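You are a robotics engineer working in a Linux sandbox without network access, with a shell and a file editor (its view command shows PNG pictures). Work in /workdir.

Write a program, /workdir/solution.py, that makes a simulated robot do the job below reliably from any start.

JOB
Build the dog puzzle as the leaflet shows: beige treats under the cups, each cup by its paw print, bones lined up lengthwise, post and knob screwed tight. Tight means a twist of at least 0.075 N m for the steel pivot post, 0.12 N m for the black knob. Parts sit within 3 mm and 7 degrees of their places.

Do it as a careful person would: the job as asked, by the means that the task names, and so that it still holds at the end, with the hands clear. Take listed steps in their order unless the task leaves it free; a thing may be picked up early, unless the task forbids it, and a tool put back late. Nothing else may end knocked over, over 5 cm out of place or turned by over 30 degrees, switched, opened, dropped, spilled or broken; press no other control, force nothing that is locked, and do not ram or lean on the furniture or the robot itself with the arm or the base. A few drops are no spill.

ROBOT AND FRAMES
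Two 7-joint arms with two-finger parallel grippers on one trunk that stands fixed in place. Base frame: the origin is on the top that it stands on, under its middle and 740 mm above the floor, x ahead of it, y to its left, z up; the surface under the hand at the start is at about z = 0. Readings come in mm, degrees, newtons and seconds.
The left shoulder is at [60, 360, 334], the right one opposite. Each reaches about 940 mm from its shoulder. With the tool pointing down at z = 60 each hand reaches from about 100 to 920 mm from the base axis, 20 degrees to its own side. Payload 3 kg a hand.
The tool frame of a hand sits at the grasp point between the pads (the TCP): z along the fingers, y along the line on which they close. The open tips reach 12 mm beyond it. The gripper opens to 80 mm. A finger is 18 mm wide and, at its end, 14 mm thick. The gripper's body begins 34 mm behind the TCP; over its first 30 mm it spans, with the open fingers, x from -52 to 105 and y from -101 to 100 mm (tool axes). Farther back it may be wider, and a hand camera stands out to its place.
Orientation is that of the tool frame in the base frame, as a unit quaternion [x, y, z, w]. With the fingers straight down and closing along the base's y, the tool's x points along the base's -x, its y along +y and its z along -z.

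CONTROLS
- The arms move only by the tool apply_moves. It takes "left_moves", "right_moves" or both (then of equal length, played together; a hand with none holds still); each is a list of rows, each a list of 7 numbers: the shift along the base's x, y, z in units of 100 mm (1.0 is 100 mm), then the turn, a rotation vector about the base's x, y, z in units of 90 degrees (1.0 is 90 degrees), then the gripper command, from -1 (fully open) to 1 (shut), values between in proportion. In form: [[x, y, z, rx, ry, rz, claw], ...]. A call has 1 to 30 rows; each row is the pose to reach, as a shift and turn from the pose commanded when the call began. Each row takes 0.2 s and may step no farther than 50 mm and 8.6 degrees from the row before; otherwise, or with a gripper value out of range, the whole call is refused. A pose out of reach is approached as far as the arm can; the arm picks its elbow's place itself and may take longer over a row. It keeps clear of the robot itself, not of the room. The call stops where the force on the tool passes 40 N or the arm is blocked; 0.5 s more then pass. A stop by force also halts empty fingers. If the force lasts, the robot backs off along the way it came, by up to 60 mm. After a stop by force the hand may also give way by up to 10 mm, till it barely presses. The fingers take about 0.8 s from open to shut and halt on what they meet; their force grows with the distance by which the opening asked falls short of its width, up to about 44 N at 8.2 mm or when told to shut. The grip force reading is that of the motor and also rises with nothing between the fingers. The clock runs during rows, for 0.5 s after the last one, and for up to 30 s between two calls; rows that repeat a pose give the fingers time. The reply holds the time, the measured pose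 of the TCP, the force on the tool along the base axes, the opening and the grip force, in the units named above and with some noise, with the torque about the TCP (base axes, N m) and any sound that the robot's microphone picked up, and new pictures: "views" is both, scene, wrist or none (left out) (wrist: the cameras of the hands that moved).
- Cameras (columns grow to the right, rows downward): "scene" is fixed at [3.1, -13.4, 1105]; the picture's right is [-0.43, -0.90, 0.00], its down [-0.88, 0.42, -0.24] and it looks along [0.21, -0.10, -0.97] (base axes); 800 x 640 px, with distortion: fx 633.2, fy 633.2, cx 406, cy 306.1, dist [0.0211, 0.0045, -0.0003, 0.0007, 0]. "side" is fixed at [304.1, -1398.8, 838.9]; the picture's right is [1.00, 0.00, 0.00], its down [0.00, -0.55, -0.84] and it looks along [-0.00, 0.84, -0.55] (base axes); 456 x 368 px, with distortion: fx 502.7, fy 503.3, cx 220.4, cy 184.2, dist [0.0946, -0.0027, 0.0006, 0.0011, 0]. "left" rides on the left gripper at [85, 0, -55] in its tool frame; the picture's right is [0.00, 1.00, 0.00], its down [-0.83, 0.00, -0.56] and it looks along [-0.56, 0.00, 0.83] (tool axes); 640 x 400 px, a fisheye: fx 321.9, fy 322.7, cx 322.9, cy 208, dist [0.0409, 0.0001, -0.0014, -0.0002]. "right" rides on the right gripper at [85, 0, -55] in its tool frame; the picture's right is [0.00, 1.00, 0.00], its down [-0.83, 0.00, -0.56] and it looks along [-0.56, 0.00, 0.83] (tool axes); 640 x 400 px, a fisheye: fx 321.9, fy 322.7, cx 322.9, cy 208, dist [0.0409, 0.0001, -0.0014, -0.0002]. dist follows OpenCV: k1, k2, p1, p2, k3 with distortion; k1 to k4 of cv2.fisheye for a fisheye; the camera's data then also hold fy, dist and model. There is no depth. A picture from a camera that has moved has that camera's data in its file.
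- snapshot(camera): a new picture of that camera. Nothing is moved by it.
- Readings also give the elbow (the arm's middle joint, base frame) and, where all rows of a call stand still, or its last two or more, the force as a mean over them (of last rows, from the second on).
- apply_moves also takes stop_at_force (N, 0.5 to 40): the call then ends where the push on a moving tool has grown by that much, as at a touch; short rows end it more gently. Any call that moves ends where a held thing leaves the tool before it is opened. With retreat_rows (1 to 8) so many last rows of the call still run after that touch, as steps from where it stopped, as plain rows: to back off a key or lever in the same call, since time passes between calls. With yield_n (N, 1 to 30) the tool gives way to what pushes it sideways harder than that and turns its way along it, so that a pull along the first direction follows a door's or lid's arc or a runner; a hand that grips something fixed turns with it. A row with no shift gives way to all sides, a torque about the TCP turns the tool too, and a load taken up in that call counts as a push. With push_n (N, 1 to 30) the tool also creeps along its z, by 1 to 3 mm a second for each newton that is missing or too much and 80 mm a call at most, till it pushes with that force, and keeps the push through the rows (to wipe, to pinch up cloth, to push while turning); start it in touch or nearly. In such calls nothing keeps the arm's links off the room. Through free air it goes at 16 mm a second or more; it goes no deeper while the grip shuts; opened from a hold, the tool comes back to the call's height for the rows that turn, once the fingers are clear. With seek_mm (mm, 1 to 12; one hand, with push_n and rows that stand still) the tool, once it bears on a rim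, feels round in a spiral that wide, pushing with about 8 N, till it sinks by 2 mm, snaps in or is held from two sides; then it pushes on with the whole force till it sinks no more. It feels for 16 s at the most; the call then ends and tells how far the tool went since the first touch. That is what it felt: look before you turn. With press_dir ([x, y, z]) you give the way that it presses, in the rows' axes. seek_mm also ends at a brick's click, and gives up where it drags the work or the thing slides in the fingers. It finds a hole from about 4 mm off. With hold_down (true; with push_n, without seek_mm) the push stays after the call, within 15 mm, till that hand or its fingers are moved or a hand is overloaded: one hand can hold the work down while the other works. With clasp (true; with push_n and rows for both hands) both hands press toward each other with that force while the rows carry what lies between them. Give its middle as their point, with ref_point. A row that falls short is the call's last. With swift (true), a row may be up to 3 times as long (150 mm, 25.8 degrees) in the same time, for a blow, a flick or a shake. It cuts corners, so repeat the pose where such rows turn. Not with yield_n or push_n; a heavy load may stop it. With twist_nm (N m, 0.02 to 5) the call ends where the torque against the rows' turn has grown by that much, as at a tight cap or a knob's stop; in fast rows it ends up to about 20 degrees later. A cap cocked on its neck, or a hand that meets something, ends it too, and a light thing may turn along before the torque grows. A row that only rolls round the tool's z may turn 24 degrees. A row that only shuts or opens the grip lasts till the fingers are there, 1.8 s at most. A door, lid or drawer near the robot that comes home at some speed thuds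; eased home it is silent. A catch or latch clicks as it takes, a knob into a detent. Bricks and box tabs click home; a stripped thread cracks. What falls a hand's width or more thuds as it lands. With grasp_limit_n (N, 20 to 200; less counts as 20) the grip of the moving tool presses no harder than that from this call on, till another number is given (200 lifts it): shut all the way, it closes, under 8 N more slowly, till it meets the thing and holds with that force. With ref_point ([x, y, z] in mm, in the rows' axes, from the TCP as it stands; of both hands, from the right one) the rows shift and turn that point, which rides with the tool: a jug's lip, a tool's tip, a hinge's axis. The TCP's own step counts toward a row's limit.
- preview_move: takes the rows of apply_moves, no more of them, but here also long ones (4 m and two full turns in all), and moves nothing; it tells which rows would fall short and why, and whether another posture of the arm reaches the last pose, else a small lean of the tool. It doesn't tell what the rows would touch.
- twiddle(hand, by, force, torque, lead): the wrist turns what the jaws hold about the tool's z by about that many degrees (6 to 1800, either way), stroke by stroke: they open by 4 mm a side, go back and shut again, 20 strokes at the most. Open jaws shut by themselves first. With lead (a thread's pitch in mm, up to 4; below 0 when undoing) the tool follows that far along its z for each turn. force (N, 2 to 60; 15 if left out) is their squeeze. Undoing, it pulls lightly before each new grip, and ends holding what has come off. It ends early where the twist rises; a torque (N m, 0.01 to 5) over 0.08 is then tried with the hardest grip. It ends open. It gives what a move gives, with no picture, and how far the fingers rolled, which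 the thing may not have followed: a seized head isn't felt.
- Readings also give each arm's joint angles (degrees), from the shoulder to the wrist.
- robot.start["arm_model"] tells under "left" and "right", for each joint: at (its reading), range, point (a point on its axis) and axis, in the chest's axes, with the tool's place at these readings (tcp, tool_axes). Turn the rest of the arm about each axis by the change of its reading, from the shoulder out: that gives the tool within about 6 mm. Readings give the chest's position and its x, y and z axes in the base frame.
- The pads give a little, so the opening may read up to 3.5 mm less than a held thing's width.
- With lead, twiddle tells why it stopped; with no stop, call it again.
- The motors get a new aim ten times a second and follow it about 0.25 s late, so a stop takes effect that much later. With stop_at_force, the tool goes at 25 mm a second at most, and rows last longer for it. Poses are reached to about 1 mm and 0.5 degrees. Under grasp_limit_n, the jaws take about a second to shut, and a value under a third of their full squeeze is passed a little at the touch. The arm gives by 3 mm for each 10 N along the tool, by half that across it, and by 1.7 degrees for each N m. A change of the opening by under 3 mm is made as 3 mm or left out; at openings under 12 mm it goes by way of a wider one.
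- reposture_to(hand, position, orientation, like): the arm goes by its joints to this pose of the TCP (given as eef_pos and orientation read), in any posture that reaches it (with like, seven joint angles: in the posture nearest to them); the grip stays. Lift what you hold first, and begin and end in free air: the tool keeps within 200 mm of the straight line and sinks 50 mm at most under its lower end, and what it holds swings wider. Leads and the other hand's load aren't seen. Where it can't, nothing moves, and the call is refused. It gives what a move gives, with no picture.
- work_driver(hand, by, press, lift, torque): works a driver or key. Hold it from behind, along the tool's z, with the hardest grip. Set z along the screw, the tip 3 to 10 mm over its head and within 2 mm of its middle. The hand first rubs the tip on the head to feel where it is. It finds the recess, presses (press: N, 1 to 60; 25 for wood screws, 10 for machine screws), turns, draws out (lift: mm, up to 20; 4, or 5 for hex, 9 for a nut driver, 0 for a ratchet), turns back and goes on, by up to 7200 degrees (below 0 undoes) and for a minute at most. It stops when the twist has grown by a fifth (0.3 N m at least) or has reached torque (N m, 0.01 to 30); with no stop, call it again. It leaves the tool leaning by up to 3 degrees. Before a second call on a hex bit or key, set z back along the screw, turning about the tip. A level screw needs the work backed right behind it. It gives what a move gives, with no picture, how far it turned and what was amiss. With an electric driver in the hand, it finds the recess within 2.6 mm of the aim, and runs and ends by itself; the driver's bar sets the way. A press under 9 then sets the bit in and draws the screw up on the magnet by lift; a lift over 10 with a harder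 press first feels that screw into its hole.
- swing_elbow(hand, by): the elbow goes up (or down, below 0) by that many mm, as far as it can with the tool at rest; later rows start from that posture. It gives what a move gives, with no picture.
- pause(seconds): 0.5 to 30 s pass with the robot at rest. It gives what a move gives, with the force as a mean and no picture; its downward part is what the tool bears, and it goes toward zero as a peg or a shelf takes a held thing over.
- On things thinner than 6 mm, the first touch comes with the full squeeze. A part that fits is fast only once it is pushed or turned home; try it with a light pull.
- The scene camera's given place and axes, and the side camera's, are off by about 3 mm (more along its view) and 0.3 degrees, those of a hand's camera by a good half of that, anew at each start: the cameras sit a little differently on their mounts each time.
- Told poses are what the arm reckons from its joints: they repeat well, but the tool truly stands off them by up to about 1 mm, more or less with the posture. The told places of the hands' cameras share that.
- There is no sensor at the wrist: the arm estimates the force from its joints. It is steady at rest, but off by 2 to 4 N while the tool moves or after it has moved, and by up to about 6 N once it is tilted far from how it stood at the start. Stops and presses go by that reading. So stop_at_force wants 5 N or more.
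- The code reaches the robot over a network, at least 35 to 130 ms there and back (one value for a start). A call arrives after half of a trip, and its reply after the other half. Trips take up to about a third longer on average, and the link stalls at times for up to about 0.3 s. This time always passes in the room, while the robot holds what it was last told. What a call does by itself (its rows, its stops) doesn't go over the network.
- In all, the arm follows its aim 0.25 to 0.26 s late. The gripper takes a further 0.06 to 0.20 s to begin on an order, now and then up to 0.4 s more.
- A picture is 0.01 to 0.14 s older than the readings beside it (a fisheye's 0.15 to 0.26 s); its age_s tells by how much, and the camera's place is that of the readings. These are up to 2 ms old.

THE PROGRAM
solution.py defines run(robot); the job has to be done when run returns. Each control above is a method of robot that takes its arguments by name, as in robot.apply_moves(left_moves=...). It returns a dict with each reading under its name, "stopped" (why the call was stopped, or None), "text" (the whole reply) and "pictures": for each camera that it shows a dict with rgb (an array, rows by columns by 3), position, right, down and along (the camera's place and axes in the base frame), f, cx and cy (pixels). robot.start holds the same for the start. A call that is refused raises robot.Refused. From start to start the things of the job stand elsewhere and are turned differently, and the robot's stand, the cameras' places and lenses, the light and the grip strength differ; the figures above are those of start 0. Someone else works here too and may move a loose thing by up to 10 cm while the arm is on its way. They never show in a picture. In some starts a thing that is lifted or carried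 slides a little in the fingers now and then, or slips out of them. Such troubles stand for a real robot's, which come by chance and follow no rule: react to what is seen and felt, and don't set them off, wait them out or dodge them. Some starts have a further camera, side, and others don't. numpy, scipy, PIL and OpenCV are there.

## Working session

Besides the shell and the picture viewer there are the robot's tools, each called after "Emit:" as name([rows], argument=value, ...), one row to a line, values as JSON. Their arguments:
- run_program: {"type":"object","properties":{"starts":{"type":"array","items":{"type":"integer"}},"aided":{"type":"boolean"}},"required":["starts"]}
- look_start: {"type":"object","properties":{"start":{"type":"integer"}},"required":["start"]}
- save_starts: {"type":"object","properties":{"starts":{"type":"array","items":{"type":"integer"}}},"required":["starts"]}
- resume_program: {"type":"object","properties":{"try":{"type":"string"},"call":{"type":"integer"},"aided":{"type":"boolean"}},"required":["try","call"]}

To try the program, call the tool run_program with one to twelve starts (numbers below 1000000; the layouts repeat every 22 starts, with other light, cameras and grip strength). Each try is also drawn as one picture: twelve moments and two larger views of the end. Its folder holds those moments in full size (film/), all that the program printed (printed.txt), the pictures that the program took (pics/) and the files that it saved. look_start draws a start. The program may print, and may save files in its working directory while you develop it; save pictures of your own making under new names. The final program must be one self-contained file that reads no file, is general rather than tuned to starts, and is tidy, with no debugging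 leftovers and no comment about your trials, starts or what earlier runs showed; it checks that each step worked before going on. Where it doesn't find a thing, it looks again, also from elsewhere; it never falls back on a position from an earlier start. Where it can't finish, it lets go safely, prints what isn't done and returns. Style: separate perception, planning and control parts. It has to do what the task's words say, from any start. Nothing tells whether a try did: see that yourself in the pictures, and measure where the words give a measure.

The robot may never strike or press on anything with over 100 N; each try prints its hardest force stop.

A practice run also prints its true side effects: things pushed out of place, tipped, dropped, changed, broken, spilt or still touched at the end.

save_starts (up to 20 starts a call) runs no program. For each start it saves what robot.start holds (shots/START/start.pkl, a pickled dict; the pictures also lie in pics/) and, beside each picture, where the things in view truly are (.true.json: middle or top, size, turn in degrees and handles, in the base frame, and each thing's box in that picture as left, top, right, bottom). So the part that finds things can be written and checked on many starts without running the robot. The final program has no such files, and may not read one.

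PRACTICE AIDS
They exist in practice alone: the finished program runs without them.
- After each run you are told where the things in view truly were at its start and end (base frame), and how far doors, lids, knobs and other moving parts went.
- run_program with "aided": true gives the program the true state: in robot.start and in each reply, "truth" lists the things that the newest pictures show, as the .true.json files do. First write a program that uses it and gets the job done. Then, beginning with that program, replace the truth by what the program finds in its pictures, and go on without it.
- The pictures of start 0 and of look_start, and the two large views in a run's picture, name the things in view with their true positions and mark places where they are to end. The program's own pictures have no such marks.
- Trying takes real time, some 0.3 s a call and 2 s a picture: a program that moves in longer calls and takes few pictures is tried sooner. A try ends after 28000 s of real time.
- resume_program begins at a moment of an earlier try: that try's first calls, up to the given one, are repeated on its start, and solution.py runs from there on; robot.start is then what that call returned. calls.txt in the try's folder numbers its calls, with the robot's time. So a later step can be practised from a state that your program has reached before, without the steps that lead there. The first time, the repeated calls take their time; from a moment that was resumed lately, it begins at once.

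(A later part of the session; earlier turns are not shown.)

```bash
cd /workdir && cat src/d_plan.py
```

```text
PITCHES = (0, -8, 8, -16, 16, -24, 24, -31, 29, -38, -45)
FULL_OPENING = 80.0
HOVER = 75.0            # of the hand over its work, when it looks
CLUTTER = 40.0          # a travelling hand keeps clear of this height everywhere, for loose parts may have been moved
WALL_GAP = 80.0         # the arms stay within this of the table's left edge
PARKED = {"left": tool_pose((400, 330, 600)), "right": tool_pose((400, -330, 600))}


class Obstacles:
    """What a hand and its arm must keep clear of while the other arm is parked."""

    def __init__(self, world, arms, ignoring=()):
        parts = [part for part in world.parts() if not any(
            part.kind is other.kind and apart(part.pose, other.pose) < 15 for other in ignoring)]
        self.shoulders = shoulders = [arm.kinematics.shoulder for arm in arms]
        things = np.vstack([world.leaflet, *(part.skin for part in parts)])
        self.points = np.vstack([robot_stand(shoulders), things])
        tall, (middles, radii) = things[things[:, 2] > 70][::7], stand_balls(shoulders)
        self.fixed = np.vstack([tall, middles]), np.r_[np.full(len(tall), 10), radii]
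        self.parked = {arm: other.kinematics.balls(other.parked_posture) for arm, other in zip(arms, arms[::-1])}
        self.wall = world.left_edge + WALL_GAP

    def room(self, tools, opening, load=None, station=None, floor=0.0):
        """The least gap round the hand, and round a load (points in tool axes), at each of these poses.

        At a station, what lies lower than the finger tips doesn't count against the fingers,
        and what stands on its axis (the post, under a part that goes over it) not at all.
        """
        boxes, points = hand_boxes(opening), self.points
        if load is not None:
            boxes = np.vstack([boxes, [[load.min(0), load.max(0)]]])
        if station is not None:
            points = points[length(points[:, :2] - origin(station.pose)[:2]) > 8]
        spread = np.vstack([corners(box) * (1, side, 1) for box in boxes[0 if station is None else 2:] for side in (1, -1)])
        gaps = []
        for tool in tools:
            near = points[abs(points - carry(tool, (0, 0, -60))).max(1) < 170]
            gap = box_gaps((near - origin(tool)) @ tool[:3, :3], boxes)
            if station is not None:
                gap[near[:, 2] < tool[2, 3] - tip_drop(pitch_of(tool)) - 0.5, :2] = np.inf
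            outer = carry(tool, spread)
            gaps.append(min(gap.min(initial=60), outer[:, 2].min() - floor, self.wall - outer[:, 1].max()))
        return np.array(gaps)

    def arm_room(self, arm, postures):
        """For each posture, the least gap between the arm and the other arm or the room."""
        middles, radii = arm.kinematics.balls(postures)
        lower = Kinematics.LOWER_ARM
        gaps = [(np.minimum(self.wall - middles[..., 1], middles[..., 2] - 45) - radii)[:, lower].min(1)]
        for link, (others, other_radii) in ((lower, self.fixed), (slice(None), self.parked[arm])):
            distances = length(middles[:, link, None] - np.expand_dims(others, -3))
            gaps.append((distances - radii[link, None] - other_radii).min((1, 2)))
        return np.min(gaps, 0)


def shortage(value, wanted, least):
    """A cost that grows from 0 at the wanted value to 10 at the least one, and forbids what is below."""
    return np.where(value < least, np.inf, 10 * np.clip((wanted - value) / (wanted - least), 0, 1) ** 2)


@dataclass(frozen=True)
class Grip:
    """How the hand takes a part.  The closing fingers bring it to their middle and square it up."""
    width: float            # between the pads
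    pitch: float
    offset: float = 0.0     # of the TCP from the part's middle, along the pads
    side: float = 0.0       # and across them
    skew: float = 0.0

    @property
    def closed(self):
        return Grip(self.width, self.pitch, self.offset)

    @property
    def cost(self):
        return min(abs(self.offset), 6) + abs(self.side) / 2 + abs(self.skew) / 2


def list_grips(kind, rough=False):
    """The grips for a kind of part.  Rough ones will do where it is only shifted on the table."""
    width = kind.grip_width
    grips = [Grip(width, pitch) for pitch in PITCHES]
    if kind.shape.period and rough:
        grips += [Grip(LOBE_WIDTH, pitch, offset) for pitch in PITCHES for offset in (-LOBE, LOBE)]
        grips += [Grip(width, pitch, skew=skew) for pitch in PITCHES for skew in (-22, 22)]
    elif not kind.shape.period and kind is not POST:
        side = (FULL_OPENING - 2 * kind.shape.radius) / 2 - 3.5
        grips += [Grip(width, pitch, offset, way * side) for pitch in (13, 20, 25, 29) for offset, way in ((-6, 0), (-9, -1), (-9, 1))]
    return grips


@dataclass
class Stance:
    """A pose of the tool at its work, and the arm's posture over it."""
    cost: float
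    tool: np.ndarray
    posture: np.ndarray


@dataclass
class Station:
    """Where a part is to be taken or set down, told by the part's pose there."""
    kind: Kind
    pose: np.ndarray
    gap: float = 7.0        # between the part and each open finger

    def opening(self, grip):
        return FULL_OPENING if grip.side or grip.skew else grip.width + 2 * self.gap

    def tools(self, grip):
        """The poses in which the tool can hold the part here."""
        yaws = np.arange(0, 360, self.kind.shape.period or (5 if grip.offset else 15))
        aside = np.exp(1j * np.radians(yaws)) * complex(grip.offset, grip.side)
        places = lifted(np.c_[aside.real, aside.imag], self.kind.tip_height + tip_drop(grip.pitch))
        return self.pose @ tool_poses(places, yaws + grip.skew, grip.pitch)

    def stances(self, arm, grip, obstacles):
        """The stances that the arm can take here with this grip, the cheapest first."""
        tools, kinematics = self.tools(grip), arm.kinematics
        load = carry(inverse(tools[0]) @ self.pose, self.kind.shape.skin)
        if box_gaps(load, hand_boxes(self.opening(grip))[0 if grip.skew else 2:]).min() < 3:
            return []
        cramps = 2 * shortage(obstacles.room(tools, self.opening(grip), station=self), 15, 2.5)
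        tools, cramps = tools[cramps < np.inf], cramps[cramps < np.inf]
        if not len(tools):
            return []
        near_base = min(length(origin(self.pose)[:2] - shoulder[:2]) for shoulder in obstacles.shoulders) < 330
        branches = BRANCHES if near_base else BRANCHES[:1]
        goals = np.tile(tools, (len(branches), 1, 1))
        low = kinematics.solve(goals, np.repeat(branches, len(tools), 0))
        high = kinematics.follow(low, raised(goals, HOVER))
        costs = np.tile(cramps, len(branches)) + abs(low[:, 2]) / 14 + abs(low[:, 4]) // 110 * 12 + shortage(np.minimum(
            kinematics.leeway(low, goals), kinematics.leeway(high, raised(goals, HOVER))), 15, 3)
        open_ = costs < np.inf
        if open_.any():
            costs[open_] += shortage(np.minimum(*(obstacles.arm_room(arm, part[open_]) for part in (low, high))), 25, 2)
        best = costs.reshape(len(branches), -1).argmin(0) * len(tools) + np.arange(len(tools))
        return sorted((Stance(costs[k], goals[k], high[k]) for k in best if costs[k] < np.inf), key=lambda stance: stance.cost)


@dataclass
class Transfer:
    """A way for one arm to bring a part from one station to another."""
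    cost: float
    arm: "Arm"
    grip: Grip
    pick: Stance
    place: Stance


def list_transfers(arms, source, target, obstacles, grips):
    """Yields the transfers between two stations that reach and obstacles allow, the cheapest first."""
    lean_cost = 0.8 if target.kind in (POST, KNOB) else 0.25
    choices = [(lean_cost * abs(grip.pitch) + grip.cost + 2 * arm.parked, arm, grip)
               for arm in arms for grip in grips]
    waiting = []
    for base, arm, grip in sorted(choices, key=lambda choice: choice[0]):
        while waiting and waiting[0].cost <= base:
            yield waiting.pop(0)
        picks = source.stances(arm, grip, obstacles)
        places = target.stances(arm, grip.closed, obstacles) if picks else []
        for pick in picks if places else []:
            ends = [Transfer(base + pick.cost + place.cost + travel_cost(arm.joints, pick.posture, place.posture),
                             arm, grip, pick, place) for place in places]
            waiting += sorted(ends, key=lambda transfer: transfer.cost)[::3 if len(ends) > 4 else 1][:3]
        waiting.sort(key=lambda transfer: transfer.cost)
    yield from waiting


def travel_cost(*postures):
    return abs(np.diff(postures, axis=0)).max(1).sum() / 80


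def screwing_cost(posture):
    """Screwing wants the last joint in the middle of its range, and the elbow neither folded up nor swung aside."""
    return abs(posture[6] + 45) / 12 + max(posture[3] - 155, 0) * 1.5 + abs(posture[2]) / 10


def retreats(arm, posture, shoulders):
    """Postures on the way from this one up and into the open: (the distance gone, the postures passed)."""
    kinematics = arm.kinematics
    tool = kinematics.chain(posture[None])[0][0]
    from_base = min(((origin(tool) - shoulder) * (1, 1, 0) for shoulder in shoulders), key=length)
    to_middle = np.array([380, np.clip(tool[1, 3], -150, 150), tool[2, 3]]) - origin(tool)
    way_out = unit(from_base if length(from_base) < 280 else to_middle)
    yield 0, []
    for rise, pull in ((50, 0), (40, 70), (110, 0), (100, 130), (60, 200), (200, 100)):
        goal = shifted(tool, rise * UP + pull * way_out)[None]
        via = kinematics.follow(posture[None], goal, 12)
        if kinematics.leeway(via, goal)[0] > 1:
            yield rise + pull, [via[0]]
    for back, unfold in ((5, 12), (12, 25), (0, 35), (25, 15)):
        via = posture - (0, back, 0, unfold, 0, 0, 0)
        if via[3] > 40:
            yield 30 + length(origin(kinematics.chain(via[None])[0][0]) - origin(tool)), [via]


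def plan_route(arm, start, goal, obstacles, opening, load=None, detour=0):
    """Postures to pass, each along a straight line in the joints, from one posture to another.  None if no way is clear.

    With a detour, the way leaves and nears its ends from at least that far off.
    """
    def gaps(postures):
        tools = arm.kinematics.chain(postures)[0]
        return np.c_[obstacles.room(tools, opening, load, floor=CLUTTER), obstacles.arm_room(arm, postures)]

    def clear(one, other):
        key = one.tobytes(), other.tobytes()
        if key not in known:
            postures = np.linspace(one, other, 3 + int(length((other - one) * (1, 1, 1, 1, 0.5, 0.5, 0.25)) / 2.5))
            nearness = np.stack([np.exp(-abs(postures - end).max(1, keepdims=True) / 40) for end in (start, goal)])
            wanted = np.maximum(usual - (nearness * lacks[:, None]).max(0), np.minimum(at_ends.min(0), 4) - 2)
            known[key] = all((gaps(postures[k::4]) > wanted[k::4]).all() for k in range(3, -1, -1) if k < len(postures))
        return known[key]

    known, usual, at_ends = {}, np.array([25, 8]), gaps(np.array([start, goal]))
    lacks = np.maximum(usual + 3 - at_ends, 0) * 1.3
    detours = itertools.product(*([way for way in retreats(arm, end, obstacles.shoulders) if way[0] >= detour] for end in (start, goal)))
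    for (_, outward), (_, inward) in sorted(detours, key=lambda pair: pair[0][0] + pair[1][0]):
        route = [start, *outward, *inward, goal]
        if all(clear(one, other) for one, other in zip(route, route[1:])):
            return route[1:]
    return None


def gentle_legs(kinematics, start, end):
    """A straight move of the joints, cut into legs on which the tool neither strays nor sags much."""
    places = origin(kinematics.chain(np.linspace(start, end, 9))[0])
    stray = length(places - np.linspace(places[0], places[-1], 9)).max()
    if stray < 110 and min(places[0, 2], places[-1, 2]) - places[:, 2].min() < 25:
        return [end]
    middle = (start + end) / 2
    return gentle_legs(kinematics, start, middle) + gentle_legs(kinematics, middle, end)


@dataclass
class Errand:
    """The next thing to do: take this part to this station."""
    part: Part
    transfer: Transfer
    station: Station
    staging: bool = False       # whether it is only set down there, to be taken anew
    quarry: Part = None         # a treat at that station, to be slid out from there under the cup that is taken
    path: list = None           # the cup's poses for that


def scoops(place, outward):
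    """Ways for a cup to get over a treat beside an arm's base: the cup's poses, and the side to which it can slide on.

    Where the rim has no room behind the treat, the cup comes in askew and its low side draws the treat off the base.
    """
    yield [upright(place + out * outward + z * UP) for out, z in ((12, 24), (6.5, 20), (6.5, 2.5))], outward
    for along in (np.cross(UP, outward), np.cross(outward, UP)):
        yield [frame(place + out * outward + ahead * along + z * UP, 20 * np.cross(along, UP))
               for out, ahead, z in ((22, -14, 30), (14, -14, 24), (14, -14, 14), (14, 14, 13), (14, 14, 10))], along


class Planner:
    """Chooses which part is taken next, by which arm, and how."""

    def __init__(self, world, arms):
        self.world, self.arms = world, arms
        self.failed = []        # the arms and tool poses that have been tried in vain

    def obstacles(self, *ignoring):
        return Obstacles(self.world, self.arms, ignoring)

    def from_bases(self, pose):
        """The level offset of a pose from the nearer arm's base."""
        return min(((origin(pose) - arm.kinematics.shoulder) * (1, 1, 0) for arm in self.arms), key=length)

    @staticmethod
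    def among(tried, arm, tool):
        return any(owner is arm and max(map(length, motion(other, tool))) < 9 for owner, other in tried)

    def workable(self, source, target, grips, ignoring=(), patience=30, suits=bool):
        """The best transfer that suits, has clear ways and hasn't failed before, or None."""
        with_part, without_part, tried = self.obstacles(), self.obstacles(source, *ignoring), list(self.failed)
        for transfer in list_transfers(self.arms, source, target, without_part, grips):
            arm, pick, place = transfer.arm, transfer.pick, transfer.place
            if self.among(tried, arm, pick.tool) or self.among(tried, arm, place.tool) or not suits(transfer):
                continue
            load = carry(inverse(place.tool) @ target.pose, source.kind.shape.skin)
            if not plan_route(arm, arm.joints, pick.posture, with_part, max(arm.width, source.opening(transfer.grip))):
                tried.append((arm, pick.tool))
            elif plan_route(arm, pick.posture, place.posture, without_part, transfer.grip.width, load):
                return transfer
            patience -= 1
            if not patience:
                break
        return None

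    def errand(self, parts, target):
        """The way to get one of these parts to the target or, failing that, to where it is easier to take."""
        parts = sorted(parts, key=lambda part: (-min(230, length(self.from_bases(part.pose))), apart(part.pose, target.pose)))
        for way, part in itertools.product((self.direct, self.raked, self.staged), parts):
            errand = way(part, target)
            if errand:
                return errand
        raise Setback(f"no arm can take the {target.kind.name} where it lies")

    def direct(self, part, target):
        transfer = self.workable(Station(part.kind, part.pose), target, list_grips(part.kind))
        return transfer and Errand(part, transfer, target)

    def handy(self, kind, pose, target, obstacles):
        """Whether a part that lay here could well be brought to the target."""
        transfers = list_transfers(self.arms, Station(kind, pose), target, obstacles, list_grips(kind)[:len(PITCHES)])
        return any(transfer.cost < 40 for transfer in itertools.islice(transfers, 1))

    def staged(self, part, target):
        """Set the part down on the way, for another grip or the other arm."""
        source, obstacles = Station(part.kind, part.pose), self.obstacles(part)
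        grips = [grip for grip in list_grips(part.kind, True) if any(source.stances(arm, grip, obstacles) for arm in self.arms)]
        for station in self.free_stations(part, obstacles)[:60:3] if grips and part.kind is not POST else []:
            if self.handy(part.kind, station.pose, target, obstacles):
                transfer = self.workable(source, station, grips, patience=5)
                if transfer:
                    return Errand(part, transfer, station, staging=True)
        return None

    def free_stations(self, part, obstacles):
        """Free places on the table where one arm can set a part down for either arm to take up, the handiest first."""
        shape, board = part.kind.shape, self.world.board.pose
        spots = lattice(np.arange(170, 520, 25), board[1, 3] + np.arange(-550, 451, 25))
        low = obstacles.points[obstacles.points[:, 2] < 110, :2]
        stations = []
        for spot, yaw in itertools.product(spots, (0, 45, 90, 135) if shape.period else (0,)):
            pose = upright((*spot, 0), yaw)
            outline = carry(pose, lifted(np.vstack([shape.outline[::6], (0, 0)]), 0))[:, :2]
            gap = length(low[abs(low - spot).max(1) < shape.radius + 45, None] - outline).min(initial=45)
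            if gap > 22:
                strain = sum(((length(spot - arm.kinematics.shoulder[:2]) - 520) / 120) ** 2 for arm in self.arms)
                stations.append((strain + (45 - gap) / 5 + apart(pose, part.pose) / 300, Station(part.kind, pose, 5.0)))
        return [station for _, station in sorted(stations, key=lambda pair: pair[0])]

    def raked(self, part, target):
        """Slide a treat out of a nook under a cup, which the hand can hold from higher up and farther off."""
        cups = [cup for kind in CUPS for cup in self.world.best(kind) if part.kind.shape is TREAT]
        cups.sort(key=lambda cup: -min(300, length(self.from_bases(cup.pose))))
        grips = [Grip(CUPS[0].grip_width, pitch, offset) for pitch in (0, 16, 24, 30, 36) for offset in (0, -7)]
        obstacles = self.obstacles(part)

        def clear_path(transfer):
            kinematics, place = transfer.arm.kinematics, transfer.place
            for path in paths:
                tools = np.array(stepped(path[0], [*path, raised(path[-1], HOVER)], 12, 90)) @ inverse(path[0]) @ place.tool
                postures = kinematics.follow(np.tile(place.posture, (len(tools), 1)), tools)
                if kinematics.leeway(postures, tools).min() > 4 and obstacles.room(tools, transfer.grip.width).min() > 2.5:
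                    return path
            return None

        for way, side in scoops(origin(part.pose), unit(self.from_bases(part.pose))) if cups else []:
            paths = self.slides(way, side, obstacles)
            for cup in cups if paths else []:
                station = Station(cup.kind, way[0], 0.0)
                transfer = self.workable(Station(cup.kind, cup.pose), station, grips, [part], 10, clear_path)
                if transfer:
                    return Errand(cup, transfer, station, quarry=part, path=clear_path(transfer))
        return None

    def slides(self, way, side, obstacles):
        """The paths on which a cup can slide on from the end of a way into the open, the best first."""
        low, found = obstacles.points[obstacles.points[:, 2] < 25, :2], []
        for slide in np.vstack([lifted(circle(reach, 18), 0) for reach in (30, 45, 60, 90, 130)]):
            path = [*way, shifted(way[-1], slide)]
            gaps = length(low[:, None] - origin(np.array(stepped(way[0], path, 8, 90)))[:, :2]).min(0) - CUP.radius
            before, after = (length(self.from_bases(pose)) for pose in path[-2:])
            if gaps.min() > 2 and unit(slide) @ side > -0.2 and after - before > 0.4 * length(slide):
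                found.append((max(200 - after, 0) + max(25 - gaps[-1], 0) + length(slide) / 5, path))
        return [path for _, path in sorted(found, key=lambda pair: pair[0])]

    def stance(self, arms, station, grip, load=None, extra=lambda stance: 0):
        """The best arm and stance at a station that there is a way to."""
        obstacles = self.obstacles(station)
        choices = [(stance.cost + extra(stance) + 2 * arm.parked + travel_cost(arm.joints, stance.posture), arm, stance)
                   for arm in arms for stance in station.stances(arm, grip, obstacles) if not self.among(self.failed, arm, stance.tool)]
        for _, arm, stance in sorted(choices, key=lambda choice: choice[0])[:12]:
            if plan_route(arm, arm.joints, stance.posture, obstacles, arm.width, load):
                return arm, stance
        raise Setback(f"no hand can get to the place of the {station.kind.name}")

    def lookouts(self, spot, height):
        """Yields arms and stances for looking down at a spot on the table from this height, the handiest first."""
        found, obstacles = [], self.obstacles()
        for arm, (aside, pitch) in itertools.product(self.arms, ((0, -15), (110, 0))):
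            yaws = np.arange(0, 360, 30.0)
            tools = tool_poses(lifted(spot + circle(aside, len(yaws)), height), yaws, pitch)
            postures = arm.kinematics.solve(tools)
            costs = (shortage(arm.kinematics.leeway(postures, tools), 20, 8) + shortage(obstacles.arm_room(arm, postures), 40, 12)
                     + shortage(obstacles.room(tools, FULL_OPENING), 50, 25) + aside / 30 + 4 * arm.parked)
            found += [(arm, Stance(cost + travel_cost(arm.joints, posture), tool, posture))
                      for cost, tool, posture in zip(costs, tools, postures) if cost < np.inf]
        for arm, stance in sorted(found, key=lambda pair: pair[1].cost)[:5]:
            if plan_route(arm, arm.joints, stance.posture, obstacles, arm.width):
                yield arm, stance
```

```bash
cd /workdir && head -c 29000 src/f_job.py
```

```text
# =============================================================================
# The job
# =============================================================================

POST_SHAFT = Turned([(6, 30), (6, 101.8), (4, 102), (4, 113.4)])     # what shows of it above its block
POST_END = Turned([(4, 0), (4, 11.8), (6, 12), (6, 70)])             # what shows of it below the fingers
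TREAT_TOP = Turned(TREAT.profile[-2:])                               # what shows of it in its seat
LOWEST_OVER_POST = POST_TOP - 46        # for the finger tips, before the palm meets the post
SURVEY_PLACES = np.array([[(400, 230, 420), (400, -230, 420)], [(530, 310, 400), (530, -300, 400)]], float)
ATTEMPTS = 6


@dataclass
class Seat:
    """A place in the puzzle.  Its heights are those of the part's foot over the table."""
    kind: Kind
    base: Kind          # the board, or the bone with the pocket
    spot: tuple         # in the base's axes
    entry: float        # where the part could first touch something
    release: float      # where it is let go
    rest: float         # where it comes to lie
    torque: float = 0.0

    def pose(self, z, base_pose):
        top = self.base.shape.height
        return upright(carry(base_pose, (*self.spot, top)) + (z - base_pose[2, 3] - top) * UP, yaw_of(base_pose))


def leaflet_steps(cups):
    """The seats in the leaflet's order."""
    def over_post(kind, rest):
        return Seat(kind, BOARD, (0, 0), POST_TOP, max(rest, LOWEST_OVER_POST - kind.tip_height), rest)

    def pockets(bone, top):
        return [Seat(BROWN, bone, pocket, top, top + 1.5 - BROWN.tip_height, top - 16) for pocket in POCKETS]

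    return [*(Seat(BEIGE, BOARD, well, BOARD_TOP, BOARD_TOP + 1.5 - BEIGE.tip_height, 14.5) for well in WELLS),
            *(Seat(cup, BOARD, well, BOARD_TOP, 23, 23) for well, cup in zip(WELLS, cups)),
            Seat(POST, BOARD, (0, 0), BOARD_TOP, 21.8, 18.1, torque=0.14),
            over_post(SPACER, 30.5),
            over_post(ORANGE, 45), *pockets(ORANGE, 65),
            over_post(TEAL, 66), *pockets(TEAL, 86),
            over_post(WHITE, 87.5),
            over_post(COLLAR, 102),
            Seat(KNOB, BOARD, (0, 0), POST_TOP, 125.5, 119, torque=0.2)]


@dataclass
class Load:
    """A part in a hand, with its pose in the tool's axes and the place where it can be put aside."""
    kind: Kind
    arm: Arm
    grip: Grip
    hold: np.ndarray
    aside: Station

    @property
    def skin(self):
        return carry(self.hold, self.kind.shape.skin)

    def tool_for(self, pose):
        """The tool's pose that brings the part to this pose, with the hand headed as it is now."""
        turn = heading(self.arm.aim) - heading(pose @ inverse(self.hold))
        return pose @ upright((0, 0, 0), 180 * np.round(turn / 180) if self.kind.shape.period else turn) @ inverse(self.hold)


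class Builder:
    """Finds the parts and fits them, one after the other."""

    def __init__(self, robot):
        self.body = Body(robot)
        self.arms = self.body.arms
        self.world = self.planner = self.cups = self.load = self.setback = None
        self.searches = 0

    # --- Looking over the table ----------------------------------------------

    def look_from(self, places, pitch=-34):
        """Both hands' views from these places high over the table, where the cameras point straight down."""
        stopped = self.body.play({arm: arm.way([tool_pose(place, 0, pitch)]) for arm, place in zip(self.arms, places)}, True)
        if stopped:
            raise Setback(f"the arms were stopped: {stopped}")
        return [arm.last_view() for arm in self.arms]

    def survey(self, attempt):
        """Find the board, its paw prints and the loose parts."""
        self.body.play({arm: arm.way([shifted(arm.aim, (-20, 0, max(0, 420 - arm.aim[2, 3])))]) for arm in self.arms})
        aside = lifted(circle(40 * bool(attempt), ATTEMPTS), 0)[attempt]
        views = [view for places in SURVEY_PLACES for view in self.look_from(places + aside)]
        boards = [part for view in views for part in sight(view, BOARD)]
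        if not boards:
            raise Setback("the board isn't in sight")
        board = max(boards, key=lambda part: part.score).pose
        self.world = World(board, *find_surroundings(views, board))
        self.planner = Planner(self.world, self.arms)
        for arm in self.arms:
            arm.swing([arm.parked_posture], PARKED[arm.side])
        close_views = []
        for k, arm in enumerate(self.arms):
            close_views += self.calibrate_camera(arm)
            for view in views[k::2]:
                view.remount(arm.mount)
        self.cups = read_paws(close_views, self.world.board.pose)
        for view in views:
            self.world.observe(view)

    def calibrate_camera(self, arm):
        """Look at the board with the wrist at three turns; that tells how the camera truly sits."""
        shoulder = arm.kinematics.shoulder[:2]
        outward = origin(self.world.board.pose)[:2] - shoulder
        place = shoulder + unit(outward) * np.clip(length(outward), 350, 700)
        bearing = np.degrees(np.arctan2(outward[1], outward[0])) + (45 if arm.side == "right" else -45)
        views = []
        for turn in (-110, 0, 110):
            self.travel(arm, tool_pose((*place, 230), bearing + turn))
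            views.append(arm.look())
        fit = calibrate(views, self.world.board.pose)
        note("calib", arm.side, views[0].mount, fit.support, origin(fit.pose), yaw_of(fit.pose))
        if fit.support < 0.6:
            raise Setback("the board isn't where it seemed to be")
        arm.mount = views[0].mount
        self.world.move(self.world.board, fit.pose)
        return views

    def past_load(self, view):
        return view.without([carry(self.load.arm.pose, self.load.skin)] if self.load else [])

    def look_at(self, spot, height):
        """A view of a spot on the table in a list, which is empty if no arm can get over it."""
        for arm, stance in self.planner.lookouts(spot, height):
            self.travel(arm, stance.tool, stance.posture)
            return [self.past_load(arm.look())]
        return []

    def locate(self, view, base):
        """Measure the board, or a bone on it, in a close view."""
        others = [part.skin for part in self.world.parts() if part is not base and part.skin[:, 2].max() > base.skin[:, 2].max()]
        view, shape = view.without(others), PRINTED_BOARD if base.kind is BOARD else base.kind.shape
        for turn in (0, -6, 6, -14, 14):
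            fit = align([view], shape, base.pose @ upright((0, 0, 0), turn), (3, 3, 1, 0.2, 0.2, 1.5), (5, 3, 2, 1, 1))
            note("base", base.kind.name, origin(fit.pose) - origin(base.pose), yaw_of(fit.pose) - yaw_of(base.pose), fit.support, fit.shown)
            if fit.support > 0.5:
                self.world.move(base, fit.pose)
                return fit.pose
        raise Displaced(f"the {base.kind.name} isn't where it was")

    def find_board(self):
        """Look for the board from high above."""
        board = self.world.board
        for view in self.look_at(origin(board.pose)[:2], 320):
            for seen in sight(view, BOARD)[:1]:
                turn = 180 * np.round((yaw_of(board.pose) - yaw_of(seen.pose)) / 180)
                self.world.move(board, seen.pose @ upright((0, 0, 0), turn))
                self.locate(view, board)
            self.world.observe(view, around(board.pose, 350))

    def find(self, kind):
        """The loose parts of a kind.  If none is known, the table is searched, from where the hand is outward."""
        if not self.world.best(kind):
            hand = min((arm.pose for arm in self.arms), key=lambda pose: pose[2, 3])
            spots = lattice((170, 400, 600), self.world.board.pose[1, 3] + np.arange(-500, 501, 250))
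            self.searches += 1
            spots = spots + circle(50, 3)[self.searches % 3]
            for spot in [origin(hand)[:2], *sorted(spots, key=lambda spot: length(spot - origin(hand)[:2]))]:
                for view in self.look_at(spot, 240):
                    self.world.observe(view, around(frame((*spot, 0)), 300))
                note("search", kind.name, spot, [origin(p.pose) for p in self.world.best(kind)])
                if self.world.best(kind):
                    break
            else:
                raise Setback(f"no {kind.name} is in sight")
        return self.world.best(kind)

    # --- Getting about -------------------------------------------------------

    def travel(self, arm, goal, posture=None, ignoring=()):
        """Bring a hand to a pose, with the other arm parked.  Where the robot declines a way, a wider one is tried."""
        for other in self.arms:
            if other is not arm and not other.parked and goal is not PARKED[arm.side]:
                self.park(other)
        posture = arm.kinematics.solve(goal[None])[0] if posture is None else posture
        load = self.load.skin if self.load and self.load.arm is arm else None
        for detour in (0, 50, 110, 200):
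            route = plan_route(arm, arm.joints, posture, self.planner.obstacles(*ignoring), arm.width, load, detour)
            if route is None:
                break
            with contextlib.suppress(Declined):
                return arm.swing(route, goal)
        raise Setback(f"the {arm.side} arm has no clear way")

    def hover(self, arm, stance):
        """Bring a hand over its stance.  A stance that it can't get to isn't planned again."""
        try:
            self.travel(arm, raised(stance.tool, HOVER), stance.posture)
        except Setback as setback:
            self.planner.failed += [(arm, stance.tool)] * (not isinstance(setback, Dropped))
            raise

    def descend(self, arm, goal, via, look=False):
        """Bring a hovering hand down to a pose, where nothing should be in the way."""
        if arm.feel(via, goal, step=5, force=9, look=look):
            self.planner.failed.append((arm, goal))
            raise Setback(f"the {arm.side} hand was held up on its way down")

    def park(self, arm):
        self.travel(arm, PARKED[arm.side], arm.parked_posture)

    # --- Taking a part -------------------------------------------------------

    def approach(self, target):
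        """Bring a hand over the next part to take, till a close look finds it where it was expected."""
        for _ in range(10):
            errand = self.planner.errand(self.find(target.kind), target)
            expected, arm, pick = errand.part, errand.transfer.arm, errand.transfer.pick
            note("plan", expected.kind.name, origin(expected.pose), arm.side, errand.transfer.cost, heading(pick.tool), errand.transfer.grip, pick.posture, heading(errand.transfer.place.tool), "direct" if errand.station is target else origin(errand.station.pose))
            self.hover(arm, pick)
            arm.opening = Station(expected.kind, expected.pose).opening(errand.transfer.grip)
            view = arm.look()
            part = self.world.look_for(view, expected)
            if part is None:
                continue
            grasp = self.regrasp(pick.tool, expected.pose, part)
            note("seen", origin(part.pose), part.score, apart(part.pose, expected.pose), part is expected)
            if apart(grasp, pick.tool) > 10 or self.planner.obstacles(part).room([grasp], arm.opening, station=part)[0] < 2:
                continue
            if arm.can_reach(grasp):
                errand.part, pick.tool = part, grasp
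                return errand, view
            self.planner.failed.append((arm, grasp))
        raise Setback(f"the {target.kind.name} doesn't stay put")

    @staticmethod
    def regrasp(grasp, old_pose, part):
        """The same grasp on the part where it is now."""
        turn = wrapped(yaw_of(part.pose) - yaw_of(old_pose), 180) if part.kind.shape.period else 0
        old, new = (carry(pose, (part.kind.tip_height + 12) * UP) * (1, 1, 0) for pose in (old_pose, part.pose))
        return upright(new, turn) @ shifted(grasp, -old)

    def measure_post(self, arm, post, view):
        """The post leans in its block; a second view from the side tells how."""
        above, obstacles = arm.aim, self.planner.obstacles()
        side = max((shifted(above, way * 70 * above[:3, 1] + 10 * UP) for way in (-1, 1)),
                   key=lambda pose: min(arm.leeway_at(pose), obstacles.room([pose], arm.opening)[0]))
        views = [view, arm.go(side, look=True)]
        arm.go(above)
        guesses = [post.pose @ frame(turn=(*lean, 0)) for lean in ((0, 0), *circle(2.0, 6))]
        fit = max((align(views, POST_SHAFT, guess, (1, 1, 0.5, 2, 2, 0)) for guess in guesses), key=lambda fit: fit.support)
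        note("post", origin(fit.pose), tilt_of(fit.pose), carry(fit.pose, (0, 0, 84)), fit.support)
        return Part(POST, fit.pose)

    def take(self, errand, view):
        """Grip the part under the hand and lift it."""
        part, arm, grip, grasp = errand.part, errand.transfer.arm, errand.transfer.grip, errand.transfer.pick.tool
        kind, seen = part.kind, part
        if kind is POST:
            seen = self.measure_post(arm, part, view)
            grasp = self.regrasp(grasp, part.pose, seen)
        self.descend(arm, grasp, raised(grasp, kind.shape.height - kind.tip_height + 20), look=True)
        close = arm.last_view().without([other.skin for other in self.world.parts() if apart(other.pose, part.pose) > 15])
        if kind is not POST:
            seen = Part(kind, align([view, close], kind.shape, part.pose, (3, 3, 0.7, 0, 0, 3 if kind.shape.period else 0)).pose)
        last = check_fit([close], POST_SHAFT if kind is POST else kind.shape, seen.pose)
        note("bottom", origin(seen.pose), last.support, last.shown, carry(inverse(arm.pose), origin(seen.pose)))
        if last.support < 0.35 and last.shown > 0.3:
            raise Setback(f"the {kind.name} isn't between the fingers")
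        hold = self.centred(kind, inverse(arm.pose) @ seen.pose)
        arm.set_fingers(0, kind.grip_force)
        note("grip", arm.width, arm.reading("finger_force"))
        if abs(arm.width - grip.width + 1.5) > 3.5:
            raise Setback(f"the fingers missed the {kind.name}")
        self.world.take(part)
        self.load = Load(kind, arm, grip.closed, hold, errand.station if errand.staging else Station(kind, part.pose, 5.0))
        arm.go(raised(arm.aim, 30), step=10)
        arm.go(raised(arm.aim, HOVER - 30), step=25)

    @staticmethod
    def centred(kind, hold):
        """Where a part ends up between the pads once they have closed on it, with its x square to them."""
        axis = unit(hold[:3, 2] * (1, 0, 1))
        middle = carry(hold, (kind.tip_height + 12) * UP) * (1, 0, 1)
        centred = frame(middle - (kind.tip_height + 12) * axis)
        centred[:3, :3] = np.stack([np.cross((0, 1, 0), axis), (0, 1, 0), axis], 1)
        return centred

    # --- Setting a part down -------------------------------------------------

    def bring(self, station, stance=None):
        """Carry the load over a station and see how it is held now.  Returns the view from there."""
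        load = self.load
        arm, kind = load.arm, load.kind
        self.hover(arm, stance or self.planner.stance([arm], station, load.grip, load.skin)[1])
        view = arm.look()
        if arm.width < load.grip.width - 6:
            raise Dropped(f"the {kind.name} is no longer between the fingers")
        fit = measure_held(view, POST_END if kind is POST else kind.shape, arm.pose, load.hold)
        change = inverse(arm.pose @ load.hold) @ fit.pose
        note("held", origin(change), motion(np.eye(4), change)[1], fit.support, fit.shown, arm.width)
        if fit.support > 0.4:
            load.hold = inverse(arm.pose) @ fit.pose
        return self.past_load(view)

    def reach_for(self, pose):
        """The tool's pose that brings the load to this pose, if the hand can get there from where it hovers."""
        arm, kind, tool = self.load.arm, self.load.kind, self.load.tool_for(pose)
        if length(motion(arm.aim, tool)[1]) > 8 + 10 * bool(kind.shape.period):
            raise Setback(f"the {kind.name} hangs askew")
        if not arm.can_reach(tool):
            self.planner.failed.append((arm, tool))
            raise Setback(f"the place for the {kind.name} is out of reach from here")
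        return tool

    def lower(self, bottom, depth, by_touch):
        """Lower the hand to a pose.  Over the last part of that way, the depth, its load may be caught; it then feels for the way in."""
        arm = self.load.arm
        self.descend(arm, raised(bottom, depth + 7), raised(bottom, depth + 20))
        for _ in range(4):
            touched = arm.feel(raised(arm.aim, bottom[2, 3] - arm.pose[2, 3] - 3 * by_touch))
            left = arm.pose[2, 3] - bottom[2, 3]
            note("lower", touched, left, origin(arm.pose) - origin(bottom), arm.reading("wrist_force"))
            if left < np.clip(depth / 2, 3.5, 8) or not depth:
                return
            arm.seek(4, 8)
            note("seek", origin(arm.pose) - origin(bottom))
        raise Setback(f"the {self.load.kind.name} doesn't go in")

    def let_go(self, arm):
        """Open the fingers, lift the hand clear and look."""
        self.load = None
        arm.set_fingers(arm.width + 11)
        arm.go(raised(arm.aim, 30), step=12)
        return arm.go(raised(arm.aim, HOVER - 30), step=25, look=True)

    def put_aside(self):
        """Stand the load on the table, or the post in its block."""
        load = self.load
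        arm, pose = load.arm, load.aside.pose
        self.bring(load.aside)
        if load.kind is POST:
            self.lower(load.tool_for(pose), BLOCK.shape.height - POST_IN_BLOCK, True)
        else:
            self.lower(shifted(arm.aim, origin(pose) - origin(arm.aim @ load.hold)), 0, True)
        part = Part(load.kind, pose)
        self.world.put_back(part)
        self.world.look_for(self.let_go(arm), part)

    def rake(self, errand):
        """Put the cup in the hand over a treat, and slide both out into the open."""
        arm, expected = self.load.arm, errand.quarry
        self.world.forget(expected)
        try:
            view = self.bring(errand.station, errand.transfer.place)
        finally:
            self.world.put_back(expected)
        treat = self.world.look_for(view, expected)
        if treat is None or apart(treat.pose, expected.pose) > 6:
            return
        path = [shifted(pose, origin(treat.pose) - origin(expected.pose)) for pose in errand.path]
        first, above, *tools = np.array(path) @ inverse(path[0]) @ self.reach_for(path[0])
        note("rake", origin(treat.pose), treat.score, origin(first), origin(tools[-1]), tilt_of(path[0]))
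        if not all(arm.can_reach(tool) for tool in tools):
            self.planner.failed.append((arm, first))
            raise Setback(f"the cup can't get over the {treat.kind.name} from here")
        self.descend(arm, above, first)
        arm.feel(tools[0])
        if arm.pose[2, 3] - tools[0][2, 3] > 5:
            raise Setback(f"the cup doesn't go over the {treat.kind.name}")
        arm.feel(*tools[1:], step=4, force=12)
        end = origin(arm.pose @ self.load.hold)
        treat.pose = upright((end - 8 * unit(end - origin(path[-2]))) * (1, 1, 0))
        self.world.look_for(self.past_load(arm.go(raised(arm.aim, HOVER), step=15, look=True)), treat)

    def screw(self, arm, seat):
        """Screw the part that stands started in its thread down tight, with an upright hand.  Returns that hand's arm."""
        kind, board = seat.kind, self.world.board
        station, grip = Station(kind, seat.pose(seat.release, board.pose)), Grip(kind.grip_width, 0)
        if not self.load or abs(pitch_of(arm.aim)) > 4 or screwing_cost(arm.joints) > 12:
            if self.load:
                self.let_go(arm)
            arm, stance = self.planner.stance(self.arms, station, grip, extra=lambda stance: screwing_cost(stance.posture))
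            self.hover(arm, stance)
            arm.opening = station.opening(grip)
            self.locate(arm.look(), board)
            tool = tool_pose((*origin(board.pose)[:2], stance.tool[2, 3]), heading(stance.tool))
            self.descend(arm, tool, raised(tool, kind.shape.height - kind.tip_height + 20))
        else:
            self.load = None
            arm.set_fingers(kind.grip_width + 8)
            arm.go(tool_pose((*origin(board.pose)[:2], arm.aim[2, 3]), heading(arm.aim)), step=5)
        stops = 0
        for _ in range(10):
            stops = stops + 1 if arm.twiddle(720, seat.torque) else 0
            note("twiddle", stops > 0, self.body.readings.get("fingers rolled"), self.body.readings["stopped"], origin(arm.pose), heading(arm.pose), arm.joints)
            if stops == 2:
                return arm
        raise Setback(f"the {kind.name} doesn't come tight")

    def seated(self, seat, part, view):
        """Whether a view shows a part in its seat."""
        base, shape = self.world.built(seat.base), TREAT_TOP if seat.kind.shape is TREAT else seat.kind.shape
        pose = seat.pose(seat.rest, self.locate(view, base))
        fit = align([view], shape, pose, (2, 2, 2, 0, 0, 4 if shape.period else 0))
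        note("rest", seat.kind.name, origin(fit.pose) - origin(pose), yaw_of(fit.pose) - yaw_of(pose), fit.support, fit.shown)
        if fit.support < 0.3 or apart(fit.pose, pose) > 4:
            return False
        self.world.move(part, fit.pose)
        return True

    # --- The leaflet's steps -------------------------------------------------

    def target(self, seat):
        return Station(seat.kind, seat.pose(seat.release, self.world.built(seat.base).pose), 4.0)

    def fetch(self, seat):
        """Get a part for a seat into a hand that can bring it there."""
        for _ in range(6):
            if self.load:
                self.put_aside()
            errand, view = self.approach(self.target(seat))
            self.take(errand, view)
            if errand.quarry:
                self.rake(errand)
            elif not errand.staging:
                return
        raise Setback(f"the {seat.kind.name} can't be brought to its place")

    def put_in(self, seat, regrip):
        """Bring a part into its seat.  Returns the arm, which still holds it."""
        kind = seat.kind
        if regrip or not self.load or self.load.kind is not kind:
            self.fetch(seat)
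        base_pose = self.locate(self.bring(self.target(seat)), self.world.built(seat.base))
        bottom = self.reach_for(seat.pose(seat.release, base_pose))
        by_touch = seat.release <= seat.rest or seat.torque > 0
        if not by_touch:        # the finger tips must stop short of what is under them, however deep the part hangs
            bottom[2, 3] = seat.release + kind.tip_height + tip_drop(pitch_of(bottom))
        self.lower(bottom, seat.entry - seat.release, by_touch)
        return self.load.arm

    def recover(self, setback):
        """After a setback, lift the working hand clear and see how things lie now."""
        for arm in self.arms:
            if self.world and not arm.parked:
                if not self.load:
                    arm.set_fingers(min(max(arm.width + 10, arm.opening), FULL_OPENING))
                rises = np.linspace(np.clip(200 - arm.aim[2, 3], 0, 120), 0, 7)
                rise = next((rise for rise in rises if arm.leeway_at(raised(arm.aim, rise)) > 2), 0)
                self.body.play({arm: arm.way([raised(arm.aim, rise)], 20)})
                self.world.observe(self.past_load(arm.look()), around(arm.pose, 250))
        if isinstance(setback, Displaced):
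            self.find_board()

    @contextlib.contextmanager
    def watching(self):
        """Report a setback, and note whether it has cost the load."""
        try:
            yield
        except Setback as setback:
            print(setback)
            self.setback = setback
            if isinstance(setback, Dropped):
                self.load = None

    def persist(self, step):
        """Do a step, which is told the number of the attempt, and try it again after a setback."""
        for attempt in range(ATTEMPTS):
            with self.watching():
                return step(attempt)
            with self.watching():
                self.recover(self.setback)
        raise Setback("too many setbacks")

    def confirm(self, seat, part, view):
        """Whether a part lies in its seat.  If the view from the hand leaves a doubt, it is looked at from above."""
        with contextlib.suppress(Displaced):
            if self.seated(seat, part, view):
                return True
        return self.persist(lambda attempt: any(
            self.seated(seat, part, view) for view in self.look_at(origin(part.pose)[:2], seat.rest + 170)))

    def fit(self, seat):
        """Do one step of the leaflet."""
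        arm = self.persist(lambda attempt: self.put_in(seat, attempt % 3 == 2))
        part = Part(seat.kind, seat.pose(seat.rest, self.world.built(seat.base).pose))
        self.world.fitted.append(part)
        if seat.torque:
            arm = self.persist(lambda attempt: self.screw(arm, seat))
        if not self.confirm(seat, part, self.let_go(arm)):
            print(f"the {seat.kind.name} can't be made out in its seat")

    def withdraw(self):
        """Put down what is held and bring both hands clear."""
        with contextlib.suppress(Setback):
            self.persist(lambda attempt: self.load and self.put_aside())
        for arm in sorted(self.arms, key=lambda arm: arm.parked):
            with contextlib.suppress(Setback):
                self.persist(lambda attempt: self.world and self.park(arm))

    def build(self):
        seats = leaflet_steps(CUPS)
        try:
            self.persist(self.survey)
            seats = leaflet_steps(self.cups)
            while seats:
                self.fit(seats[0])
                seats.pop(0)
        except Setback:
            print("Not done:", ", ".join(seat.kind.name for seat in seats))
        self.withdraw()


def run(robot):
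    Builder(robot).build()
```

Emit:
run_program(starts=[9,12,4,19], aided=true)

```text
start 9: the program ran to its end; ended at 1047 s after 392 calls; force stops 0; side effects: none; picture: runs/029_start9/film.png
truly, at the start (base frame, mm): puzzle board middle [284.0, 186.0, 15.0], turned 96.0 degrees; beige dog treat middle [165.0, 387.0, 8.0], turned -107.0 degrees; red hiding cup middle [351.0, 670.0, 26.0], turned 18.0 degrees; beige dog treat middle [314.0, 522.0, 8.0], turned 87.0 degrees; blue hiding cup middle [211.0, 555.0, 26.0], turned -111.0 degrees; beige dog treat middle [272.0, 395.0, 8.0], turned 32.0 degrees; yellow hiding cup middle [463.0, 346.0, 26.0], turned 100.0 degrees; beige dog treat middle [239.0, 448.0, 8.0], turned -70.0 degrees; green hiding cup middle [595.0, 529.0, 26.0], turned -156.0 degrees; orange treat bone middle [122.0, -106.0, 11.0], turned -98.0 degrees; brown dog treat middle [381.0, 392.0, 8.0], turned -105.0 degrees; brown dog treat middle [438.0, 451.0, 8.0], turned 166.0 degrees; teal treat bone middle [322.0, -114.0, 11.0], turned -111.0 degrees; brown dog treat middle [501.0, 463.0, 8.0], turned -94.0 degrees; brown dog treat middle [324.0, 441.0, 8.0], turned 28.0 degrees; white cover bone middle [431.0, -178.0, 8.0], turned -79.0 degrees
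truly, at the end (base frame, mm): puzzle board middle [285.0, 187.0, 15.0], turned 96.0 degrees; beige dog treat middle [230.0, 302.0, 22.0], turned -82.0 degrees; red hiding cup middle [339.0, 69.0, 49.0], turned -111.0 degrees; beige dog treat middle [338.0, 68.0, 22.0], turned -88.0 degrees; blue hiding cup middle [255.0, 60.0, 49.0], turned -120.0 degrees; beige dog treat middle [255.0, 61.0, 22.0], turned -67.0 degrees; yellow hiding cup middle [314.0, 313.0, 49.0], turned -166.0 degrees; beige dog treat middle [314.0, 313.0, 22.0], turned -49.0 degrees; green hiding cup middle [230.0, 304.0, 49.0], turned -120.0 degrees; orange treat bone middle [285.0, 187.0, 56.0], turned -84.0 degrees; brown dog treat middle [290.0, 137.0, 56.0], turned -159.0 degrees; brown dog treat middle [291.0, 137.0, 77.0], turned 109.0 degrees; teal treat bone middle [285.0, 187.0, 77.0], turned -84.0 degrees; brown dog treat middle [280.0, 237.0, 78.0], turned -44.0 degrees; brown dog treat middle [279.0, 238.0, 57.0], turned -116.0 degrees; white cover bone middle [286.0, 186.0, 95.0], turned -84.0 degrees

start 12: the program ran to its end; ended at 1065 s after 385 calls; force stops 0; side effects: none; picture: runs/029_start12/film.png
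truly, at the start (base frame, mm): puzzle board middle [305.0, 190.0, 15.0], turned -90.0 degrees; beige dog treat middle [177.0, 327.0, 8.0], turned -55.0 degrees; red hiding cup middle [348.0, 604.0, 26.0], turned 112.0 degrees; beige dog treat middle [195.0, 508.0, 8.0], turned -141.0 degrees; blue hiding cup middle [231.0, 593.0, 26.0], turned 146.0 degrees; beige dog treat middle [282.0, 460.0, 8.0], turned -82.0 degrees; yellow hiding cup middle [472.0, 282.0, 26.0], turned -12.0 degrees; beige dog treat middle [224.0, 425.0, 8.0], turned -110.0 degrees; green hiding cup middle [473.0, 597.0, 26.0], turned -95.0 degrees; orange treat bone middle [157.0, -70.0, 11.0], turned -21.0 degrees; brown dog treat middle [416.0, 398.0, 8.0], turned 157.0 degrees; brown dog treat middle [344.0, 521.0, 8.0], turned 135.0 degrees; teal treat bone middle [288.0, -92.0, 11.0], turned -90.0 degrees; brown dog treat middle [581.0, 287.0, 8.0], turned 101.0 degrees; brown dog treat middle [473.0, 397.0, 8.0], turned -77.0 degrees; white cover bone middle [455.0, -164.0, 8.0], turned 81.0 degrees
truly, at the end (base frame, mm): puzzle board middle [305.0, 190.0, 15.0], turned -90.0 degrees; beige dog treat middle [346.0, 68.0, 22.0], turned -89.0 degrees; red hiding cup middle [265.0, 312.0, 49.0], turned 126.0 degrees; beige dog treat middle [347.0, 312.0, 22.0], turned -126.0 degrees; blue hiding cup middle [347.0, 312.0, 49.0], turned 101.0 degrees; beige dog treat middle [264.0, 313.0, 22.0], turned 53.0 degrees; yellow hiding cup middle [263.0, 68.0, 49.0], turned -87.0 degrees; beige dog treat middle [263.0, 69.0, 22.0], turned -49.0 degrees; green hiding cup middle [347.0, 67.0, 49.0], turned 115.0 degrees; orange treat bone middle [306.0, 190.0, 56.0], turned -90.0 degrees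; brown dog treat middle [305.0, 241.0, 56.0], turned -173.0 degrees; brown dog treat middle [305.0, 139.0, 78.0], turned 29.0 degrees; teal treat bone middle [305.0, 190.0, 77.0], turned -90.0 degrees; brown dog treat middle [306.0, 141.0, 57.0], turned 164.0 degrees; white cover bone middle [305.0, 190.0, 95.0], turned 90.0 degrees; grey spacer middle [305.0, 190.0, 38.0], turned 175.0 degrees

start 4: the program ran to its end; ended at 1102 s after 401 calls; force stops 0; side effects: none; picture: runs/029_start4/film.png
truly, at the start (base frame, mm): puzzle board middle [257.0, 181.0, 15.0], turned 89.0 degrees; beige dog treat middle [188.0, 377.0, 8.0], turned 138.0 degrees; red hiding cup middle [318.0, 570.0, 26.0], turned -77.0 degrees; beige dog treat middle [149.0, 477.0, 8.0], turned -141.0 degrees; blue hiding cup middle [132.0, 587.0, 26.0], turned 16.0 degrees; beige dog treat middle [241.0, 419.0, 8.0], turned -47.0 degrees; yellow hiding cup middle [425.0, 359.0, 26.0], turned -111.0 degrees; beige dog treat middle [283.0, 480.0, 8.0], turned -108.0 degrees; green hiding cup middle [532.0, 568.0, 26.0], turned 165.0 degrees; orange treat bone middle [210.0, -105.0, 11.0], turned 80.0 degrees; brown dog treat middle [357.0, 391.0, 8.0], turned -80.0 degrees; brown dog treat middle [356.0, 439.0, 8.0], turned 144.0 degrees; teal treat bone middle [304.0, -137.0, 11.0], turned -98.0 degrees; brown dog treat middle [516.0, 343.0, 8.0], turned 75.0 degrees; brown dog treat middle [452.0, 542.0, 8.0], turned -93.0 degrees; white cover bone middle [434.0, -200.0, 8.0], turned -31.0 degrees
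truly, at the end (base frame, mm): puzzle board middle [257.0, 179.0, 15.0], turned 88.0 degrees; beige dog treat middle [219.0, 302.0, 22.0], turned 78.0 degrees; red hiding cup middle [297.0, 56.0, 49.0], turned 135.0 degrees; beige dog treat middle [303.0, 301.0, 22.0], turned -123.0 degrees; blue hiding cup middle [212.0, 58.0, 49.0], turned -89.0 degrees; beige dog treat middle [213.0, 58.0, 22.0], turned 27.0 degrees; yellow hiding cup middle [303.0, 300.0, 49.0], turned -113.0 degrees; beige dog treat middle [296.0, 56.0, 22.0], turned -125.0 degrees; green hiding cup middle [219.0, 302.0, 49.0], turned -166.0 degrees; orange treat bone middle [258.0, 179.0, 56.0], turned 88.0 degrees; brown dog treat middle [257.0, 128.0, 56.0], turned 68.0 degrees; brown dog treat middle [261.0, 229.0, 57.0], turned -23.0 degrees; teal treat bone middle [258.0, 179.0, 77.0], turned -92.0 degrees; brown dog treat middle [256.0, 128.0, 77.0], turned 133.0 degrees; brown dog treat middle [260.0, 231.0, 78.0], turned -168.0 degrees; white cover bone middle [258.0, 179.0, 95.0], turned 88.0 degrees
the right hand was held up on its way down

start 19: the program ran to its end; ended at 1005 s after 377 calls; force stops 0; side effects: none; picture: runs/029_start19/film.png
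truly, at the start (base frame, mm): puzzle board middle [286.0, -190.0, 15.0], turned -95.0 degrees; beige dog treat middle [125.0, -104.0, 8.0], turned -68.0 degrees; red hiding cup middle [330.0, 240.0, 26.0], turned 13.0 degrees; beige dog treat middle [198.0, 89.0, 8.0], turned 87.0 degrees; blue hiding cup middle [167.0, 206.0, 26.0], turned -98.0 degrees; beige dog treat middle [266.0, 26.0, 8.0], turned -99.0 degrees; yellow hiding cup middle [490.0, -173.0, 26.0], turned -154.0 degrees; beige dog treat middle [249.0, 141.0, 8.0], turned 169.0 degrees; green hiding cup middle [555.0, 184.0, 26.0], turned 54.0 degrees; orange treat bone middle [200.0, -478.0, 11.0], turned -129.0 degrees; brown dog treat middle [408.0, 37.0, 8.0], turned -98.0 degrees; brown dog treat middle [395.0, 103.0, 8.0], turned -91.0 degrees; teal treat bone middle [309.0, -499.0, 11.0], turned -91.0 degrees; brown dog treat middle [600.0, -122.0, 8.0], turned -147.0 degrees; brown dog treat middle [490.0, 18.0, 8.0], turned 114.0 degrees; white cover bone middle [444.0, -571.0, 8.0], turned 59.0 degrees
truly, at the end (base frame, mm): puzzle board middle [286.0, -189.0, 15.0], turned -95.0 degrees; beige dog treat middle [234.0, -308.0, 22.0], turned -71.0 degrees; red hiding cup middle [254.0, -64.0, 49.0], turned 68.0 degrees; beige dog treat middle [338.0, -70.0, 22.0], turned 84.0 degrees; blue hiding cup middle [337.0, -71.0, 49.0], turned -163.0 degrees; beige dog treat middle [255.0, -63.0, 22.0], turned -118.0 degrees; yellow hiding cup middle [234.0, -308.0, 49.0], turned 141.0 degrees; beige dog treat middle [317.0, -314.0, 22.0], turned -121.0 degrees; green hiding cup middle [318.0, -314.0, 49.0], turned -11.0 degrees; orange treat bone middle [286.0, -189.0, 56.0], turned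 -94.0 degrees; brown dog treat middle [290.0, -139.0, 56.0], turned -164.0 degrees; brown dog treat middle [289.0, -138.0, 77.0], turned -112.0 degrees; teal treat bone middle [285.0, -189.0, 77.0], turned 86.0 degrees; brown dog treat middle [281.0, -240.0, 78.0], turned 164.0 degrees; brown dog treat middle [282.0, -240.0, 57.0], turned -178.0 degrees; white cover bone middle [286.0, -189.0, 95.0], turned 85.0 degrees
```

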